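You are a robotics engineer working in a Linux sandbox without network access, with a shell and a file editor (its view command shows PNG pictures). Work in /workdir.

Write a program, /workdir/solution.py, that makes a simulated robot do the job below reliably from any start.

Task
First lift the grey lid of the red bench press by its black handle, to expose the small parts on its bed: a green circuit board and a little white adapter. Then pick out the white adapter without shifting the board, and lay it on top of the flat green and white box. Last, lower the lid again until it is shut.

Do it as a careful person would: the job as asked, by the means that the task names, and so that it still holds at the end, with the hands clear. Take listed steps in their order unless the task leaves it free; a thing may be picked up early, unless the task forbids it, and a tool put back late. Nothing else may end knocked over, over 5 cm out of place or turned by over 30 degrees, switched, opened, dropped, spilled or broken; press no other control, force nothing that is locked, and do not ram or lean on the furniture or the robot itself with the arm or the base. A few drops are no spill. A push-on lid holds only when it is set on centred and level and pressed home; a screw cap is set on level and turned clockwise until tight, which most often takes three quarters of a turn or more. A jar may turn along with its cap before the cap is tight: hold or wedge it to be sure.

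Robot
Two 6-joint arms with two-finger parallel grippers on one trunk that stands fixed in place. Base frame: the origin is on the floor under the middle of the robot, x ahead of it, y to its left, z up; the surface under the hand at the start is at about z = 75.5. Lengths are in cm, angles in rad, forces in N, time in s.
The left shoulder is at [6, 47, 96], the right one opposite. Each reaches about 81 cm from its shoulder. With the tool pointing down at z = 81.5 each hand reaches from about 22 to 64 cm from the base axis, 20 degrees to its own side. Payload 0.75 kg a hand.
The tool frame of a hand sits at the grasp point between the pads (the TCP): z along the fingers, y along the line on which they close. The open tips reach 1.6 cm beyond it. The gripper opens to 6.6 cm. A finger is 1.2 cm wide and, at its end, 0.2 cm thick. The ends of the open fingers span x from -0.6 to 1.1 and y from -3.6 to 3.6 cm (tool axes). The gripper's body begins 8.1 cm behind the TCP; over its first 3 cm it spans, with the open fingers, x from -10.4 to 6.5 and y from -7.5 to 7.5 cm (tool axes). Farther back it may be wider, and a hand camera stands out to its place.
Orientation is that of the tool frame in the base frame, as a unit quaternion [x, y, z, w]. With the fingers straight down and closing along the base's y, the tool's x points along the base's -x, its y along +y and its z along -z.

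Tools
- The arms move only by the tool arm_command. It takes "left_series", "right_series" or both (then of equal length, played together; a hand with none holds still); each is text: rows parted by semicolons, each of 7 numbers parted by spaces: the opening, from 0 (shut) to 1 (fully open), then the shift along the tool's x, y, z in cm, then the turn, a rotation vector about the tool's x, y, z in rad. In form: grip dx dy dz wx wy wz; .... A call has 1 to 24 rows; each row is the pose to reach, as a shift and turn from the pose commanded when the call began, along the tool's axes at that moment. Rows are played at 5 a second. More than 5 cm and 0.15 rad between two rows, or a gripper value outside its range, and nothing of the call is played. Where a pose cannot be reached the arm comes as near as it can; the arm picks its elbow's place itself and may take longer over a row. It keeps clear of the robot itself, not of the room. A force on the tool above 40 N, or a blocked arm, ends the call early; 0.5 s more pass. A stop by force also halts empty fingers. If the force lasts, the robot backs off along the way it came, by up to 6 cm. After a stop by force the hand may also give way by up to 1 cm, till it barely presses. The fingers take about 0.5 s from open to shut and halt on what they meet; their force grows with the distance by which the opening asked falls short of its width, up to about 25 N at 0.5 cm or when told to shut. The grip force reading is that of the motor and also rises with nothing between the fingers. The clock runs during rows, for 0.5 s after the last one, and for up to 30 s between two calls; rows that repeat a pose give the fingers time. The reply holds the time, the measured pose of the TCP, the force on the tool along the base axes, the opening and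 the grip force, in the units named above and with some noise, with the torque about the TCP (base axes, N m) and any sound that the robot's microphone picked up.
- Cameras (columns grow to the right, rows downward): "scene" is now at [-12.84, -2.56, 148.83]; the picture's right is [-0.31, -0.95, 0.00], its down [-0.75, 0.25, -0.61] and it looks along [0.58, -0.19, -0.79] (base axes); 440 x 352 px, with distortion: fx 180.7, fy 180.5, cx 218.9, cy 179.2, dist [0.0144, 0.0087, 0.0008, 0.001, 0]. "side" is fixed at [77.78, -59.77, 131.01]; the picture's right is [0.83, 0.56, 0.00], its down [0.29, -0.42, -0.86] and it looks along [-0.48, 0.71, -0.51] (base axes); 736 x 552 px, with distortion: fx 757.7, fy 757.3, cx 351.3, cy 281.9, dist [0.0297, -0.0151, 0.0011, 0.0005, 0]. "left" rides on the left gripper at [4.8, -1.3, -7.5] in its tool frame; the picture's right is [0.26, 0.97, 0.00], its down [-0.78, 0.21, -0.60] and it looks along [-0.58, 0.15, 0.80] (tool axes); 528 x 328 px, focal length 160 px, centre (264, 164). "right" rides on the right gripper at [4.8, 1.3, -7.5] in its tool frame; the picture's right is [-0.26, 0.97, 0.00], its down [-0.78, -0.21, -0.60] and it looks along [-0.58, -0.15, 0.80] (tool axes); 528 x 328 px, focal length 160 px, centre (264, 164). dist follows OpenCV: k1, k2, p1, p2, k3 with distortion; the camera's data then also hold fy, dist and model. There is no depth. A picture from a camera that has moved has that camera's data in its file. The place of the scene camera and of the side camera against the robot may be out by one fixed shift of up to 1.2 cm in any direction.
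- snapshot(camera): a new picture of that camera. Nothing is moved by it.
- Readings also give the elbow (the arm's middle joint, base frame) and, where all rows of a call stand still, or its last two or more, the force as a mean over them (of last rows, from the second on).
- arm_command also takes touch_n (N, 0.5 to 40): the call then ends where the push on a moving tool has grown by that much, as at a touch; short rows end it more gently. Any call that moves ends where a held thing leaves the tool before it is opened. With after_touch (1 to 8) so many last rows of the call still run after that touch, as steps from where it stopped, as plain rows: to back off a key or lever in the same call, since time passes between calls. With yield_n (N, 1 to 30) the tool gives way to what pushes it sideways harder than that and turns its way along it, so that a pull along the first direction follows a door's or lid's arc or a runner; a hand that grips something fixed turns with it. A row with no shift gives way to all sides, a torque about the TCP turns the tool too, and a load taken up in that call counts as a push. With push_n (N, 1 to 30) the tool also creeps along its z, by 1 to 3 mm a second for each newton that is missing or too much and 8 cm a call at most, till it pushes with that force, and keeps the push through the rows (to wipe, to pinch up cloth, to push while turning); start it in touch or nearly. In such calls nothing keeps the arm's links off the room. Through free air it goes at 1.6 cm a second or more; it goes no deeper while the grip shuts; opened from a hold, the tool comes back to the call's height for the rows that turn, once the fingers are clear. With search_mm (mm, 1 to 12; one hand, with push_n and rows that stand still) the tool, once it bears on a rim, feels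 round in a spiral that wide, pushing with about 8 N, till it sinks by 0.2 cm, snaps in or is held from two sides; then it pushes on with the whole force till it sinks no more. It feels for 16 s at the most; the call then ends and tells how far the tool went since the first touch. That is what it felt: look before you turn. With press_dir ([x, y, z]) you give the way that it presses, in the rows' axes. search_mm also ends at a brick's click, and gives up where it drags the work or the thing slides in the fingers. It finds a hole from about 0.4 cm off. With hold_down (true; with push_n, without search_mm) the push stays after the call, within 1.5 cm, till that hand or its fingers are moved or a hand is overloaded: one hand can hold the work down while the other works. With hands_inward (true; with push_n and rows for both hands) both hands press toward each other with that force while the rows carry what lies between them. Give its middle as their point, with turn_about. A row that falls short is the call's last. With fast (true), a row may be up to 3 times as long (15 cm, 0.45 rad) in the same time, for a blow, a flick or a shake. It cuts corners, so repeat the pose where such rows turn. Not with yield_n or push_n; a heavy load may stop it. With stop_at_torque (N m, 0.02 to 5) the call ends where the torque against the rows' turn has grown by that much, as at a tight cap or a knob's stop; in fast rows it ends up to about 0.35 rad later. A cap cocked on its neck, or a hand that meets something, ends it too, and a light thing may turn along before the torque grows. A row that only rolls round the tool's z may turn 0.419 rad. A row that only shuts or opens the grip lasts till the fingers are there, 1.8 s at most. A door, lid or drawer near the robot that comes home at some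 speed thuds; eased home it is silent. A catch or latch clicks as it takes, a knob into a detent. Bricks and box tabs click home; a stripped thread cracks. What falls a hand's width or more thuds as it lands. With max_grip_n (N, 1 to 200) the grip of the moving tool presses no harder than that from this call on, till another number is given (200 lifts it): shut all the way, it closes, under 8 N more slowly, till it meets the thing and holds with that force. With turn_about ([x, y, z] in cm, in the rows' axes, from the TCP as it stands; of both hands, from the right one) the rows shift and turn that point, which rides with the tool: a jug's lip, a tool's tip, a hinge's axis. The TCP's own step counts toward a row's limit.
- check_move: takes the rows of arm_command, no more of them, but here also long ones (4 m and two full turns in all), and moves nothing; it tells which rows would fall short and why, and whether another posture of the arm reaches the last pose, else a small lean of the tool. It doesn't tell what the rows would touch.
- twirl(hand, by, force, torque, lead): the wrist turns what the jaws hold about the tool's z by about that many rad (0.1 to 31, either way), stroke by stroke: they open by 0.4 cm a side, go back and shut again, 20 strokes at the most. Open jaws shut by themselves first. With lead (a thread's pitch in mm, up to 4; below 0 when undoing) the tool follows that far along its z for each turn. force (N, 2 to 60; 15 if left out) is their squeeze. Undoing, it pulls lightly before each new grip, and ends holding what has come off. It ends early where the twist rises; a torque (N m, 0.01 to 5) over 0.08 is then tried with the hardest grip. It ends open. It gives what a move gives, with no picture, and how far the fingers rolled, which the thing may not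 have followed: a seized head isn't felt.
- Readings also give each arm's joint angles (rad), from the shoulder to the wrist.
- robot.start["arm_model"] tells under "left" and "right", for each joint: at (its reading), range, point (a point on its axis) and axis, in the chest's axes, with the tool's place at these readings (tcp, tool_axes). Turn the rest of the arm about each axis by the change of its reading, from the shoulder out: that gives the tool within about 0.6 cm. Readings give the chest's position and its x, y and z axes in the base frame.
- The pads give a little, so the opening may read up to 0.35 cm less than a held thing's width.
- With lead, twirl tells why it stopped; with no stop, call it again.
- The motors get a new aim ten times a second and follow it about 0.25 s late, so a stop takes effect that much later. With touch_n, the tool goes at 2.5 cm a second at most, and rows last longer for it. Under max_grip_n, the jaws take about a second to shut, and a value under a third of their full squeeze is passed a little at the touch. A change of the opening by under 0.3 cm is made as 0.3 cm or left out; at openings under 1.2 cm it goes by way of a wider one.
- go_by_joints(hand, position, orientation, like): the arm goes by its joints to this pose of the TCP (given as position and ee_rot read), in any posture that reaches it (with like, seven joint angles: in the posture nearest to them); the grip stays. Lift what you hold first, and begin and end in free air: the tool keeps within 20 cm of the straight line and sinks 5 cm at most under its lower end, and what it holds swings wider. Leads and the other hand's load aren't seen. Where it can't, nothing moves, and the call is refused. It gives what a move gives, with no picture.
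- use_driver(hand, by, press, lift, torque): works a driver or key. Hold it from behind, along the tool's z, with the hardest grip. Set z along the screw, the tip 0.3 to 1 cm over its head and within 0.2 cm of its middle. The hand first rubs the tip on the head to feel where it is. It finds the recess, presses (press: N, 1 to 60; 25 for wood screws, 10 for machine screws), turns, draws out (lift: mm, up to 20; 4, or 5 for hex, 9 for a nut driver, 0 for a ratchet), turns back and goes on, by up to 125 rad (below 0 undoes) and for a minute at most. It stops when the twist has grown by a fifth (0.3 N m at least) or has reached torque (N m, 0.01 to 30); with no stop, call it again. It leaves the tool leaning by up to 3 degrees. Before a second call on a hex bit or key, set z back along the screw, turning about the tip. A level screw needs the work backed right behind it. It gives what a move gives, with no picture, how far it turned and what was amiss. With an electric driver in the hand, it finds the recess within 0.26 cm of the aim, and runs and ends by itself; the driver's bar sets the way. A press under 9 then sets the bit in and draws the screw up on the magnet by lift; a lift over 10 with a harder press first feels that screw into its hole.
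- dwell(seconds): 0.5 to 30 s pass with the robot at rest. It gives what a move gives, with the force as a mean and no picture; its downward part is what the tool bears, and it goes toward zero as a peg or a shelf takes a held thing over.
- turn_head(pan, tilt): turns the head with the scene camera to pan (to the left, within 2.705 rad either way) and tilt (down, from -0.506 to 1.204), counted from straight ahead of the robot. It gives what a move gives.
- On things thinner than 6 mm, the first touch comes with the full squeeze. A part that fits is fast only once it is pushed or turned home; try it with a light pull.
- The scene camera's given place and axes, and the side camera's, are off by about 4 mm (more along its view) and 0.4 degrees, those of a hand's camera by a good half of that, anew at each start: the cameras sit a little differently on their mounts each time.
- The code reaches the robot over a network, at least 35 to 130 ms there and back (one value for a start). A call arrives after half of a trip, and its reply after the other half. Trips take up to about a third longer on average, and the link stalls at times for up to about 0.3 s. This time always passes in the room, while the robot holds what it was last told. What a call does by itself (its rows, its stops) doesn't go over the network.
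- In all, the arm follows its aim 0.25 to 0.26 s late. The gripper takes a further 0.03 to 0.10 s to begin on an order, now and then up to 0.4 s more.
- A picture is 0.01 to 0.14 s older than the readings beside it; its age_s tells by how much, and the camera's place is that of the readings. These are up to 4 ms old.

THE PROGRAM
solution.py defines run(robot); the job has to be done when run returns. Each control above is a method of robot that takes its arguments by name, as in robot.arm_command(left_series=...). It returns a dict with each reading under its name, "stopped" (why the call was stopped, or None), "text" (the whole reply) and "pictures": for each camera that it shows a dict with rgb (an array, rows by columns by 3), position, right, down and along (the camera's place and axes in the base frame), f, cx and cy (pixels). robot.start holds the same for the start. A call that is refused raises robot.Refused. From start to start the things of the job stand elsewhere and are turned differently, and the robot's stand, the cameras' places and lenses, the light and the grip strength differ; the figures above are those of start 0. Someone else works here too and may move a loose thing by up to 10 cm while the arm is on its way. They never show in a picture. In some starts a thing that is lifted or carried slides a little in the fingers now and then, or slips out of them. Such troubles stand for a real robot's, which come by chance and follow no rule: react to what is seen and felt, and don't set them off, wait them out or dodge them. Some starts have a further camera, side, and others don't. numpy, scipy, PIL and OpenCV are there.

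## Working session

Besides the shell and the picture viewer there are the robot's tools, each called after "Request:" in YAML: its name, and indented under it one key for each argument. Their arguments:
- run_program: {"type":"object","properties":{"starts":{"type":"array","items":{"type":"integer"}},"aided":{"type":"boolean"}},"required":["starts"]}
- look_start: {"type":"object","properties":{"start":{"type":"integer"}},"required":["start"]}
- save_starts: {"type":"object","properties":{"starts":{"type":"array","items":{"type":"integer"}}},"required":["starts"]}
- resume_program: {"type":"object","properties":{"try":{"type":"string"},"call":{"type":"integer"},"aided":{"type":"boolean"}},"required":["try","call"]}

Start 0 reads:
t: 0.0
left_position: [28.34, 6.28, 106.36]
left_ee_rot: [0.0, 1.0, 0.005, -0.003]
left_wrist_force: [-0.9, 0.6, 0.4]
left_ft_torque: [0.01, -0.01, 0.01]
left_finger_gap: 6.59
left_finger_force: 0.1
left_joint angles: [1.07, 0.398, 0.0, 1.007, 0.0, 1.749, 1.068]
left_elbow: [14.2, 32.0, 121.4]
right_position: [29.79, -19.27, 111.34]
right_ee_rot: [0.0, 1.0, -0.004, -0.001]
right_wrist_force: [-0.5, -0.7, -0.2]
right_ft_torque: [-0.01, -0.01, 0.03]
right_finger_gap: 6.59
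right_finger_force: 0.1
right_joint angles: [0.864, 0.042, 0.0, 1.34, -0.003, 1.766, 0.862]
right_elbow: [10.69, -41.49, 125.7]
chest position: [-0.01, 0.0, 95.99]
chest axes: [[1.0, 0.0, 0.0], [0.0, 1.0, 0.0], [0.0, 0.0, 1.0]]
head pan, tilt: [-0.316, 0.916]
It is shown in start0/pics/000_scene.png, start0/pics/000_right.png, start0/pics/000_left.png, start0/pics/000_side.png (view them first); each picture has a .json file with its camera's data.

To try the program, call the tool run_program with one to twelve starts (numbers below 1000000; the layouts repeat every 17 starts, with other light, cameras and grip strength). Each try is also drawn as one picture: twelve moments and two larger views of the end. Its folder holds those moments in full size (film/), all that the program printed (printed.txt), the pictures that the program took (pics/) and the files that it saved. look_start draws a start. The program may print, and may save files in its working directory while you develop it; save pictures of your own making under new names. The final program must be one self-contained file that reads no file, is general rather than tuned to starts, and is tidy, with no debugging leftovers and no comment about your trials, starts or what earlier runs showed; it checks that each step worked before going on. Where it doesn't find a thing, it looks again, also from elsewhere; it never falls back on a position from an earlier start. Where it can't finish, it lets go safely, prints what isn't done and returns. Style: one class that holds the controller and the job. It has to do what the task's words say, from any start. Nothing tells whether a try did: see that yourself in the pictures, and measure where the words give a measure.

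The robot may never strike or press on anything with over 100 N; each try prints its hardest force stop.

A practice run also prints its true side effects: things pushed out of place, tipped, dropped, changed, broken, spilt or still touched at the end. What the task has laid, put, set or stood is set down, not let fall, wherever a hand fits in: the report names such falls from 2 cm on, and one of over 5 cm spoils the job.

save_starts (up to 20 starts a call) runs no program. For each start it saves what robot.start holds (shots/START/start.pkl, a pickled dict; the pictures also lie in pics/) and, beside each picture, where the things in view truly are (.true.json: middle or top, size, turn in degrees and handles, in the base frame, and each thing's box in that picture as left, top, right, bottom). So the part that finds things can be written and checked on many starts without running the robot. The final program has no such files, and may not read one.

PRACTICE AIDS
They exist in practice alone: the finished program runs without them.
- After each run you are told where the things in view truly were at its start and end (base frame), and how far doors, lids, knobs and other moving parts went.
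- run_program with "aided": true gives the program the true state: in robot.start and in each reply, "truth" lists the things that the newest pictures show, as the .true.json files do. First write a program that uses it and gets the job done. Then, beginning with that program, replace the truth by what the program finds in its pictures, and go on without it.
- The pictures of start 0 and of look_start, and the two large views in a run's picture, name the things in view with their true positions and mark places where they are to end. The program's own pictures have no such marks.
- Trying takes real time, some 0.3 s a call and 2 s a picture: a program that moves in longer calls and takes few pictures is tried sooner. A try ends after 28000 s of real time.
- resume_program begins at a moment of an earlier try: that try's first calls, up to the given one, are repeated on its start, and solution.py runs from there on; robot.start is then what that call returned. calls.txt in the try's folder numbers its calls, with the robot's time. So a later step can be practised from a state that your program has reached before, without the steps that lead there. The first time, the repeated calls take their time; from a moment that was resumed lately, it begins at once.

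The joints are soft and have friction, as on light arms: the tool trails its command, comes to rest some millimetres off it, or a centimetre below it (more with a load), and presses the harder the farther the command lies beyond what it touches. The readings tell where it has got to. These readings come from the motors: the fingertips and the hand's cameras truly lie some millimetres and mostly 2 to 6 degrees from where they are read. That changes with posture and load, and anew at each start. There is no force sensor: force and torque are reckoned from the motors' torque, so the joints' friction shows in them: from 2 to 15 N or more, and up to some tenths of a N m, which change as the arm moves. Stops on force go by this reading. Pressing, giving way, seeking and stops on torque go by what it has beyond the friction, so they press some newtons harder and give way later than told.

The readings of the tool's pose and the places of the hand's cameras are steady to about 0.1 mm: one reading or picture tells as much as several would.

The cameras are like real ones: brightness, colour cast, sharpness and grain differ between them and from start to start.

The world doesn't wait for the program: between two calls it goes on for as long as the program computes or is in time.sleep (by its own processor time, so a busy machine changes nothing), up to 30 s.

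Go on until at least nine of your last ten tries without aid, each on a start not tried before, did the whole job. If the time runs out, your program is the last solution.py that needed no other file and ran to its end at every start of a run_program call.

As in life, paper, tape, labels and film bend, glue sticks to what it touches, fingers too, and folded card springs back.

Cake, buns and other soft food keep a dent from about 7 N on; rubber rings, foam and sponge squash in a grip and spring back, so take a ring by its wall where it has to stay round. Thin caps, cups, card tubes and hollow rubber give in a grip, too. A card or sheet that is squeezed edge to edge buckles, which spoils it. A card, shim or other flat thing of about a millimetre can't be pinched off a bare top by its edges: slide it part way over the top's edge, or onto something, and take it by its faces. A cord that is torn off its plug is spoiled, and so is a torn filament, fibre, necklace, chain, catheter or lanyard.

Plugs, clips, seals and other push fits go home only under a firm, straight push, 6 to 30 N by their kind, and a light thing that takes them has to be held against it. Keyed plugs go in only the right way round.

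```bash
cd /workdir; ls -laR . | head -50; cat start0/pics/*.json; nproc; free -g; python3 -V; pip list 2>/dev/null
```

```text
.:
total 16
drwxr-xr-x  4 agent agent 4096 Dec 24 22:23 .
drwxr-xr-x 22 root  root  4096 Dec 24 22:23 ..
drwxr-xr-x  2 agent agent 4096 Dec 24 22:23 pics
drwxr-xr-x  3 agent agent 4096 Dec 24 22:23 start0

./pics:
total 8
drwxr-xr-x 2 agent agent 4096 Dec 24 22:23 .
drwxr-xr-x 4 agent agent 4096 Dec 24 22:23 ..

./start0:
total 12
drwxr-xr-x 3 agent agent 4096 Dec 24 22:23 .
drwxr-xr-x 4 agent agent 4096 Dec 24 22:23 ..
drwxr-xr-x 2 agent agent 4096 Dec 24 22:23 pics

./start0/pics:
total 1256
drwxr-xr-x 2 agent agent   4096 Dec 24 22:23 .
drwxr-xr-x 3 agent agent   4096 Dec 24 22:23 ..
-rw-r--r-- 1 agent agent    192 Jan  1  1970 000_left.json
-rw-r--r-- 1 agent agent 248785 Jan  1  1970 000_left.png
-rw-r--r-- 1 agent agent    199 Jan  1  1970 000_right.json
-rw-r--r-- 1 agent agent 231316 Jan  1  1970 000_right.png
-rw-r--r-- 1 agent agent    272 Jan  1  1970 000_scene.json
-rw-r--r-- 1 agent agent 233311 Jan  1  1970 000_scene.png
-rw-r--r-- 1 agent agent    274 Jan  1  1970 000_side.json
-rw-r--r-- 1 agent agent 541914 Jan  1  1970 000_side.png
{"position": [23.59, 4.94, 113.9], "right": [-0.2558, 0.9667, 0.012], "down": [0.7781, 0.1985, 0.596], "along": [0.5737, 0.1619, -0.8029], "f": 159.6, "cx": 264.0, "cy": 164.0, "age_s": 0.048}{"position": [25.03, -17.98, 118.92], "right": [0.2561, 0.9667, -0.0073], "down": [0.7761, -0.2011, 0.5977], "along": [0.5763, -0.1587, -0.8017], "f": 159.6, "cx": 264.0, "cy": 164.0, "age_s": 0.026}{"position": [-12.84, -2.56, 148.83], "right": [-0.31, -0.9507, 0.0], "down": [-0.7548, 0.2461, -0.6081], "along": [0.5781, -0.1885, -0.7939], "f": 180.7, "cx": 218.9, "cy": 179.2, "fy": 180.5, "dist": [0.0144, 0.0087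, 0.0008, 0.001, 0], "model": "radial", "age_s": 0.049}{"position": [77.78, -59.77, 131.01], "right": [0.8284, 0.5602, 0.0], "down": [0.2869, -0.4242, -0.8589], "along": [-0.4812, 0.7115, -0.5121], "f": 757.7, "cx": 351.3, "cy": 281.9, "fy": 757.3, "dist": [0.0297, -0.0151, 0.0011, 0.0005, 0], "model": "radial", "age_s": 0.043}2
               total        used        free      shared  buff/cache   available
Mem:               3           0           3           0           0           3
Swap:              0           0           0
Python 3.13.15
```

View /workdir/start0/pics/000_scene.png

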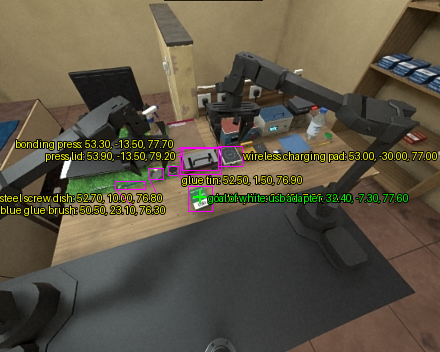

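View /workdir/start0/pics/000_right.png

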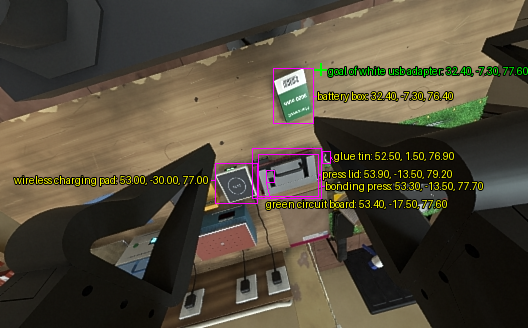

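View /workdir/start0/pics/000_left.png

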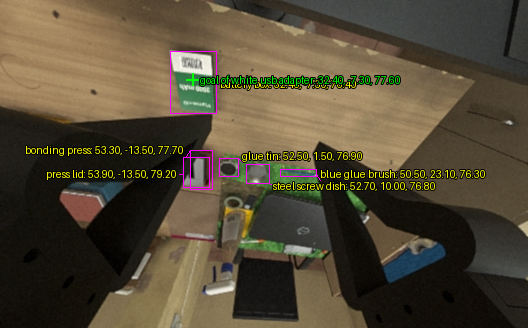

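View /workdir/start0/pics/000_side.png

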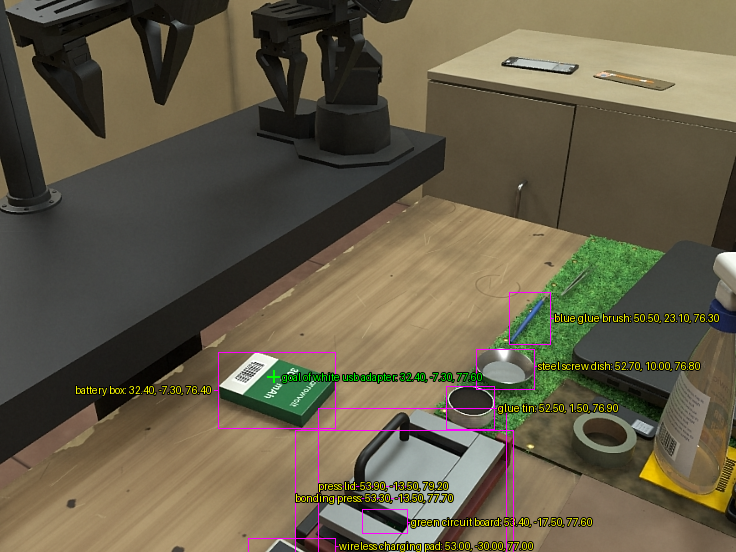

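Request:
save_starts:
  starts: [0,1,2,3,4,5,6,7,8,9,10,11,12,13,14,15,16]

```text
shots/0: start.pkl, pics/000_scene.true.json, pics/000_right.true.json, pics/000_left.true.json, pics/000_side.true.json
shots/1: start.pkl, pics/000_scene.true.json, pics/000_right.true.json, pics/000_left.true.json, pics/000_side.true.json
shots/2: start.pkl, pics/000_scene.true.json, pics/000_right.true.json, pics/000_left.true.json, pics/000_side.true.json
shots/3: start.pkl, pics/000_scene.true.json, pics/000_right.true.json, pics/000_left.true.json, pics/000_side.true.json
shots/4: start.pkl, pics/000_scene.true.json, pics/000_right.true.json, pics/000_left.true.json, pics/000_side.true.json
shots/5: start.pkl, pics/000_scene.true.json, pics/000_right.true.json, pics/000_left.true.json, pics/000_side.true.json
shots/6: start.pkl, pics/000_scene.true.json, pics/000_right.true.json, pics/000_left.true.json, pics/000_side.true.json
shots/7: start.pkl, pics/000_scene.true.json, pics/000_right.true.json, pics/000_left.true.json, pics/000_side.true.json
shots/8: start.pkl, pics/000_scene.true.json, pics/000_right.true.json, pics/000_left.true.json, pics/000_side.true.json
shots/9: start.pkl, pics/000_scene.true.json, pics/000_right.true.json, pics/000_left.true.json, pics/000_side.true.json
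shots/10: start.pkl, pics/000_scene.true.json, pics/000_right.true.json, pics/000_left.true.json, pics/000_side.true.json
shots/11: start.pkl, pics/000_scene.true.json, pics/000_right.true.json, pics/000_left.true.json, pics/000_side.true.json
shots/12: start.pkl, pics/000_scene.true.json, pics/000_right.true.json, pics/000_left.true.json, pics/000_side.true.json
shots/13: start.pkl, pics/000_scene.true.json, pics/000_right.true.json, pics/000_left.true.json, pics/000_side.true.json
shots/14: start.pkl, pics/000_scene.true.json, pics/000_right.true.json, pics/000_left.true.json, pics/000_side.true.json
shots/15: start.pkl, pics/000_scene.true.json, pics/000_right.true.json, pics/000_left.true.json, pics/000_side.true.json
shots/16: start.pkl, pics/000_scene.true.json, pics/000_right.true.json, pics/000_left.true.json, pics/000_side.true.json
```

```bash
cd /workdir; ls shots/0 shots/0/pics; for f in shots/0/pics/*.true.json; do echo $f; cat $f; echo; done; python3 -c "
import pickle
s=pickle.load(open('shots/0/start.pkl','rb'))
for k,v in s.items():
    if k=='pictures':
        for c,p in v.items(): print(c,{a:(b if a!='rgb' else b.shape) for a,b in p.items()})
    else: print(k,v)
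"; python3 -c "
import numpy,scipy,cv2,PIL;print(numpy.__version__,scipy.__version__,cv2.__version__,PIL.__version__)"; python3 -c "import matplotlib"; python3 -c "import torch"; which gcc g++ cc
```

```text
shots/0:
pics
start.pkl

shots/0/pics:
000_left.json
000_left.png
000_left.true.json
000_right.json
000_right.png
000_right.true.json
000_scene.json
000_scene.png
000_scene.true.json
000_side.json
000_side.png
000_side.true.json
shots/0/pics/000_left.true.json
{"time_s": 0.0, "things": [{"name": "press lid", "centre": [53.9, -13.5, 79.2], "handles": [[50.5, -13.5, 82.8]], "moves": "turns", "axis": [0.0, 1.0, 0.0], "pivot": [58.7, -13.5, 79.2], "now": -0.7, "shut_open": [0.0, 110.0], "box": [183, 157, 209, 187]}, {"name": "battery box", "centre": [32.4, -7.3, 76.4], "size": [7.5, 11.0, 1.8], "yaw": -84.0, "tilt": 0, "foot_top_z": [75.5, 77.3], "box": [170, 51, 216, 113]}, {"name": "glue tin", "centre": [52.5, 1.5, 76.9], "size": [5.0, 5.0, 1.8], "yaw": -90.0, "tilt": 0, "foot_top_z": [76.0, 77.8], "box": [219, 158, 238, 176]}, {"name": "steel screw dish", "centre": [52.7, 10.0, 76.8], "size": [6.8, 6.6, 1.5], "yaw": 90.0, "tilt": 0, "foot_top_z": [76.0, 77.5], "box": [246, 164, 269, 183]}, {"name": "blue glue brush", "centre": [50.5, 23.1, 76.3], "size": [13.7, 0.7, 0.7], "yaw": 92.0, "tilt": 1, "foot_top_z": [75.9, 76.8], "box": [280, 169, 316, 176]}, {"name": "green circuit board", "centre": [53.4, -17.5, 77.6], "size": [6.2, 4.2, 0.3], "yaw": 90.0, "tilt": 0, "foot_top_z": [77.5, 77.8]}, {"name": "bonding press", "centre": [53.3, -13.5, 77.7], "size": [20.0, 12.4, 4.4], "yaw": -90.0, "tilt": 0, "foot_top_z": [75.5, 79.9], "box": [190, 150, 212, 189]}, {"name": "wireless charging pad", "centre": [53.0, -30.0, 77.0], "size": [10.0, 12.0, 3.0], "yaw": -90.0, "tilt":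 0, "foot_top_z": [75.5, 78.4]}]}
shots/0/pics/000_right.true.json
{"time_s": 0.0, "things": [{"name": "press lid", "centre": [53.9, -13.5, 79.2], "handles": [[50.5, -13.5, 82.8]], "moves": "turns", "axis": [0.0, 1.0, 0.0], "pivot": [58.7, -13.5, 79.2], "now": -0.7, "shut_open": [0.0, 110.0], "box": [258, 154, 318, 196]}, {"name": "battery box", "centre": [32.4, -7.3, 76.4], "size": [7.5, 11.0, 1.8], "yaw": -84.0, "tilt": 0, "foot_top_z": [75.5, 77.3], "box": [273, 68, 313, 123]}, {"name": "glue tin", "centre": [52.5, 1.5, 76.9], "size": [5.0, 5.0, 1.8], "yaw": -90.0, "tilt": 0, "foot_top_z": [76.0, 77.8], "box": [322, 151, 330, 163]}, {"name": "steel screw dish", "centre": [52.7, 10.0, 76.8], "size": [6.8, 6.6, 1.5], "yaw": 90.0, "tilt": 0, "foot_top_z": [76.0, 77.5]}, {"name": "blue glue brush", "centre": [50.5, 23.1, 76.3], "size": [13.7, 0.7, 0.7], "yaw": 92.0, "tilt": 1, "foot_top_z": [75.9, 76.8]}, {"name": "green circuit board", "centre": [53.4, -17.5, 77.6], "size": [6.2, 4.2, 0.3], "yaw": 90.0, "tilt": 0, "foot_top_z": [77.5, 77.8], "box": [266, 170, 274, 182]}, {"name": "bonding press", "centre": [53.3, -13.5, 77.7], "size": [20.0, 12.4, 4.4], "yaw": -90.0, "tilt": 0, "foot_top_z": [75.5, 79.9], "box": [252, 148, 321, 198]}, {"name": "wireless charging pad", "centre": [53.0, -30.0, 77.0], "size": [10.0, 12.0, 3.0], "yaw": -90.0, "tilt": 0, "foot_top_z": [75.5, 78.4], "box": [215, 163, 257, 203]}]}
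shots/0/pics/000_scene.true.json
{"time_s": 0.0, "things": [{"name": "press lid", "centre": [53.9, -13.5, 79.2], "handles": [[50.5, -13.5, 82.8]], "moves": "turns", "axis": [0.0, 1.0, 0.0], "pivot": [58.7, -13.5, 79.2], "now": -0.7, "shut_open": [0.0, 110.0], "box": [182, 148, 218, 170]}, {"name": "battery box", "centre": [32.4, -7.3, 76.4], "size": [7.5, 11.0, 1.8], "yaw": -84.0, "tilt": 0, "foot_top_z": [75.5, 77.3], "box": [188, 186, 212, 211]}, {"name": "glue tin", "centre": [52.5, 1.5, 76.9], "size": [5.0, 5.0, 1.8], "yaw": -90.0, "tilt": 0, "foot_top_z": [76.0, 77.8], "box": [168, 166, 178, 175]}, {"name": "steel screw dish", "centre": [52.7, 10.0, 76.8], "size": [6.8, 6.6, 1.5], "yaw": 90.0, "tilt": 0, "foot_top_z": [76.0, 77.5], "box": [149, 168, 163, 179]}, {"name": "blue glue brush", "centre": [50.5, 23.1, 76.3], "size": [13.7, 0.7, 0.7], "yaw": 92.0, "tilt": 1, "foot_top_z": [75.9, 76.8], "box": [115, 181, 145, 189]}, {"name": "green circuit board", "centre": [53.4, -17.5, 77.6], "size": [6.2, 4.2, 0.3], "yaw": 90.0, "tilt": 0, "foot_top_z": [77.5, 77.8]}, {"name": "bonding press", "centre": [53.3, -13.5, 77.7], "size": [20.0, 12.4, 4.4], "yaw": -90.0, "tilt": 0, "foot_top_z": [75.5, 79.9], "box": [180, 147, 221, 174]}, {"name": "wireless charging pad", "centre": [53.0, -30.0, 77.0], "size": [10.0, 12.0, 3.0], "yaw": -90.0, "tilt": 0, "foot_top_z": [75.5, 78.4], "box": [218, 146, 242, 166]}]}
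shots/0/pics/000_side.true.json
{"time_s": 0.0, "things": [{"name": "press lid", "centre": [53.9, -13.5, 79.2], "handles": [[50.5, -13.5, 82.8]], "moves": "turns", "axis": [0.0, 1.0, 0.0], "pivot": [58.7, -13.5, 79.2], "now": -0.7, "shut_open": [0.0, 110.0], "box": [318, 408, 506, 570]}, {"name": "battery box", "centre": [32.4, -7.3, 76.4], "size": [7.5, 11.0, 1.8], "yaw": -84.0, "tilt": 0, "foot_top_z": [75.5, 77.3], "box": [218, 352, 335, 428]}, {"name": "glue tin", "centre": [52.5, 1.5, 76.9], "size": [5.0, 5.0, 1.8], "yaw": -90.0, "tilt": 0, "foot_top_z": [76.0, 77.8], "box": [446, 386, 494, 429]}, {"name": "steel screw dish", "centre": [52.7, 10.0, 76.8], "size": [6.8, 6.6, 1.5], "yaw": 90.0, "tilt": 0, "foot_top_z": [76.0, 77.5], "box": [476, 349, 534, 389]}, {"name": "blue glue brush", "centre": [50.5, 23.1, 76.3], "size": [13.7, 0.7, 0.7], "yaw": 92.0, "tilt": 1, "foot_top_z": [75.9, 76.8], "box": [509, 292, 550, 344]}, {"name": "green circuit board", "centre": [53.4, -17.5, 77.6], "size": [6.2, 4.2, 0.3], "yaw": 90.0, "tilt": 0, "foot_top_z": [77.5, 77.8], "box": [362, 509, 407, 533]}, {"name": "bonding press", "centre": [53.3, -13.5, 77.7], "size": [20.0, 12.4, 4.4], "yaw": -90.0, "tilt": 0, "foot_top_z": [75.5, 79.9], "box": [295, 430, 513, 570]}, {"name": "wireless charging pad", "centre": [53.0, -30.0, 77.0], "size": [10.0, 12.0, 3.0], "yaw": -90.0, "tilt": 0, "foot_top_z": [75.5, 78.4], "box": [248, 538, 335, 570]}]}
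stopped None
text t: 0.0
left_position: [28.34, 6.28, 106.36]
left_ee_rot: [0.0, 1.0, 0.005, -0.003]
left_wrist_force: [-0.9, 0.6, 0.4]
left_ft_torque: [0.01, -0.01, 0.01]
left_finger_gap: 6.59
left_finger_force: 0.1
left_joint angles: [1.07, 0.398, 0.0, 1.007, 0.0, 1.749, 1.068]
left_elbow: [14.2, 32.0, 121.4]
right_position: [29.79, -19.27, 111.34]
right_ee_rot: [0.0, 1.0, -0.004, -0.001]
right_wrist_force: [-0.5, -0.7, -0.2]
right_ft_torque: [-0.01, -0.01, 0.03]
right_finger_gap: 6.59
right_finger_force: 0.1
right_joint angles: [0.864, 0.042, 0.0, 1.34, -0.003, 1.766, 0.862]
right_elbow: [10.69, -41.49, 125.7]
chest position: [-0.01, 0.0, 95.99]
chest axes: [[1.0, 0.0, 0.0], [0.0, 1.0, 0.0], [0.0, 0.0, 1.0]]
head pan, tilt: [-0.316, 0.916]
t 0.0
left_position [28.34, 6.28, 106.36]
left_ee_rot [0.0, 1.0, 0.005, -0.003]
left_wrist_force [-0.9, 0.6, 0.4]
left_ft_torque [0.01, -0.01, 0.01]
left_finger_gap 6.59
left_finger_force 0.1
left_joint angles [1.07, 0.398, 0.0, 1.007, 0.0, 1.749, 1.068]
left_elbow [14.2, 32.0, 121.4]
right_position [29.79, -19.27, 111.34]
right_ee_rot [0.0, 1.0, -0.004, -0.001]
right_wrist_force [-0.5, -0.7, -0.2]
right_ft_torque [-0.01, -0.01, 0.03]
right_finger_gap 6.59
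right_finger_force 0.1
right_joint angles [0.864, 0.042, 0.0, 1.34, -0.003, 1.766, 0.862]
right_elbow [10.69, -41.49, 125.7]
chest position [-0.01, 0.0, 95.99]
chest axes [[1.0, 0.0, 0.0], [0.0, 1.0, 0.0], [0.0, 0.0, 1.0]]
head pan, tilt [-0.316, 0.916]
scene {'position': array([-12.84,  -2.56, 148.83]), 'right': array([-0.31  , -0.9507,  0.    ]), 'down': array([-0.7548,  0.2461, -0.6081]), 'along': array([ 0.5781, -0.1885, -0.7939]), 'f': 180.7, 'cx': 218.9, 'cy': 179.2, 'fy': 180.5, 'dist': array([0.0144, 0.0087, 0.0008, 0.001 , 0.    ]), 'model': 'radial', 'age_s': 0.049, 'rgb': (352, 440, 3)}
right {'position': array([ 25.03, -17.98, 118.92]), 'right': array([ 0.2561,  0.9667, -0.0073]), 'down': array([ 0.7761, -0.2011,  0.5977]), 'along': array([ 0.5763, -0.1587, -0.8017]), 'f': 159.6, 'cx': 264.0, 'cy': 164.0, 'age_s': 0.026, 'rgb': (328, 528, 3)}
left {'position': array([ 23.59,   4.94, 113.9 ]), 'right': array([-0.2558,  0.9667,  0.012 ]), 'down': array([0.7781, 0.1985, 0.596 ]), 'along': array([ 0.5737,  0.1619, -0.8029]), 'f': 159.6, 'cx': 264.0, 'cy': 164.0, 'age_s': 0.048, 'rgb': (328, 528, 3)}
side {'position': array([ 77.78, -59.77, 131.01]), 'right': array([0.8284, 0.5602, 0.    ]), 'down': array([ 0.2869, -0.4242, -0.8589]), 'along': array([-0.4812,  0.7115, -0.5121]), 'f': 757.7, 'cx': 351.3, 'cy': 281.9, 'fy': 757.3, 'dist': array([ 0.0297, -0.0151,  0.0011,  0.0005,  0.    ]), 'model': 'radial', 'age_s': 0.043, 'rgb': (552, 736, 3)}
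arm_model {'left': {'at': [1.06936, 0.39724, 0.0, 1.00723, 0.0007, 1.74899, 1.06814], 'range': [[-3.05433, 3.05433], [-1.81514, 1.22173], [0.0, 0.0], [0.03491, 3.10669], [-3.05433, 3.05433], [-1.8326, 2.19911], [-3.05433, 3.05433]], 'point': [[6.0, 47.0, -4.81], [6.0, 47.0, 0.0], [6.0, 47.0, 0.0], [14.22, 32.01, 25.36], [23.7, 14.71, 28.67], [28.44, 6.07, 30.33], [28.38, 6.17, 19.86]], 'axis': [[0.0, 0.0, -1.0], [0.8769, 0.4808, 0.0], [0.0, 0.0, 0.0], [0.8769, 0.4808, 0.0], [-0.4741, 0.8647, -0.1657], [0.8769, 0.4807, -0.0006], [0.0062, -0.0101, 0.9999]], 'slides': [False, False, False, False, False, False, False], 'tcp': [28.33, 6.27, 10.36], 'tool_axes': [[-1.0, 0.0005, 0.0054], [0.0005, 0.9999, 0.0101], [-0.0054, 0.0101, -0.9999]]}, 'right': {'at': [0.86341, 0.04241, 0.0, 1.34059, -0.00314, 1.76697, 0.86219], 'range': [[-3.05433, 3.05433], [-1.81514, 1.22173], [0.0, 0.0], [0.03491, 3.10669], [-3.05433, 3.05433], [-1.8326, 2.19911], [-3.05433, 3.05433]], 'point': [[6.0, -47.0, -4.81], [6.0, -47.0, 0.0], [6.0, -47.0, 0.0], [10.69, -41.51, 29.72], [23.46, -26.58, 33.45], [29.85, -19.11, 35.32], [29.81, -19.2, 24.84]], 'axis': [[0.0, 0.0, 1.0], [-0.76, 0.6499, 0.0], [0.0, 0.0, 0.0], [-0.76, 0.6499, 0.0], [0.6385, 0.7467, 0.1866], [-0.7597, 0.6503, -0.0031], [-0.0032, -0.0084, -1.0]], 'slides': [False, False, False, False, False, False, False], 'tcp': [29.79, -19.28, 15.34], 'tool_axes': [[-1.0, 0.0003, 0.0024], [0.0003, 1.0, -0.0084], [-0.0024, -0.0084, -1.0]]}}
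2.3.5 1.16.1 4.12.0 12.3.0Traceback (most recent call last):
  File "<string>", line 1, in <module>
    import matplotlib
ModuleNotFoundError: No module named 'matplotlib'
Traceback (most recent call last):
  File "<string>", line 1, in <module>
    import torch
ModuleNotFoundError: No module named 'torch'
which: no gcc in (/usr/local/sbin:/usr/local/bin:/usr/sbin:/usr/bin:/sbin:/bin)
which: no g++ in (/usr/local/sbin:/usr/local/bin:/usr/sbin:/usr/bin:/sbin:/bin)
which: no cc in (/usr/local/sbin:/usr/local/bin:/usr/sbin:/usr/bin:/sbin:/bin)
```

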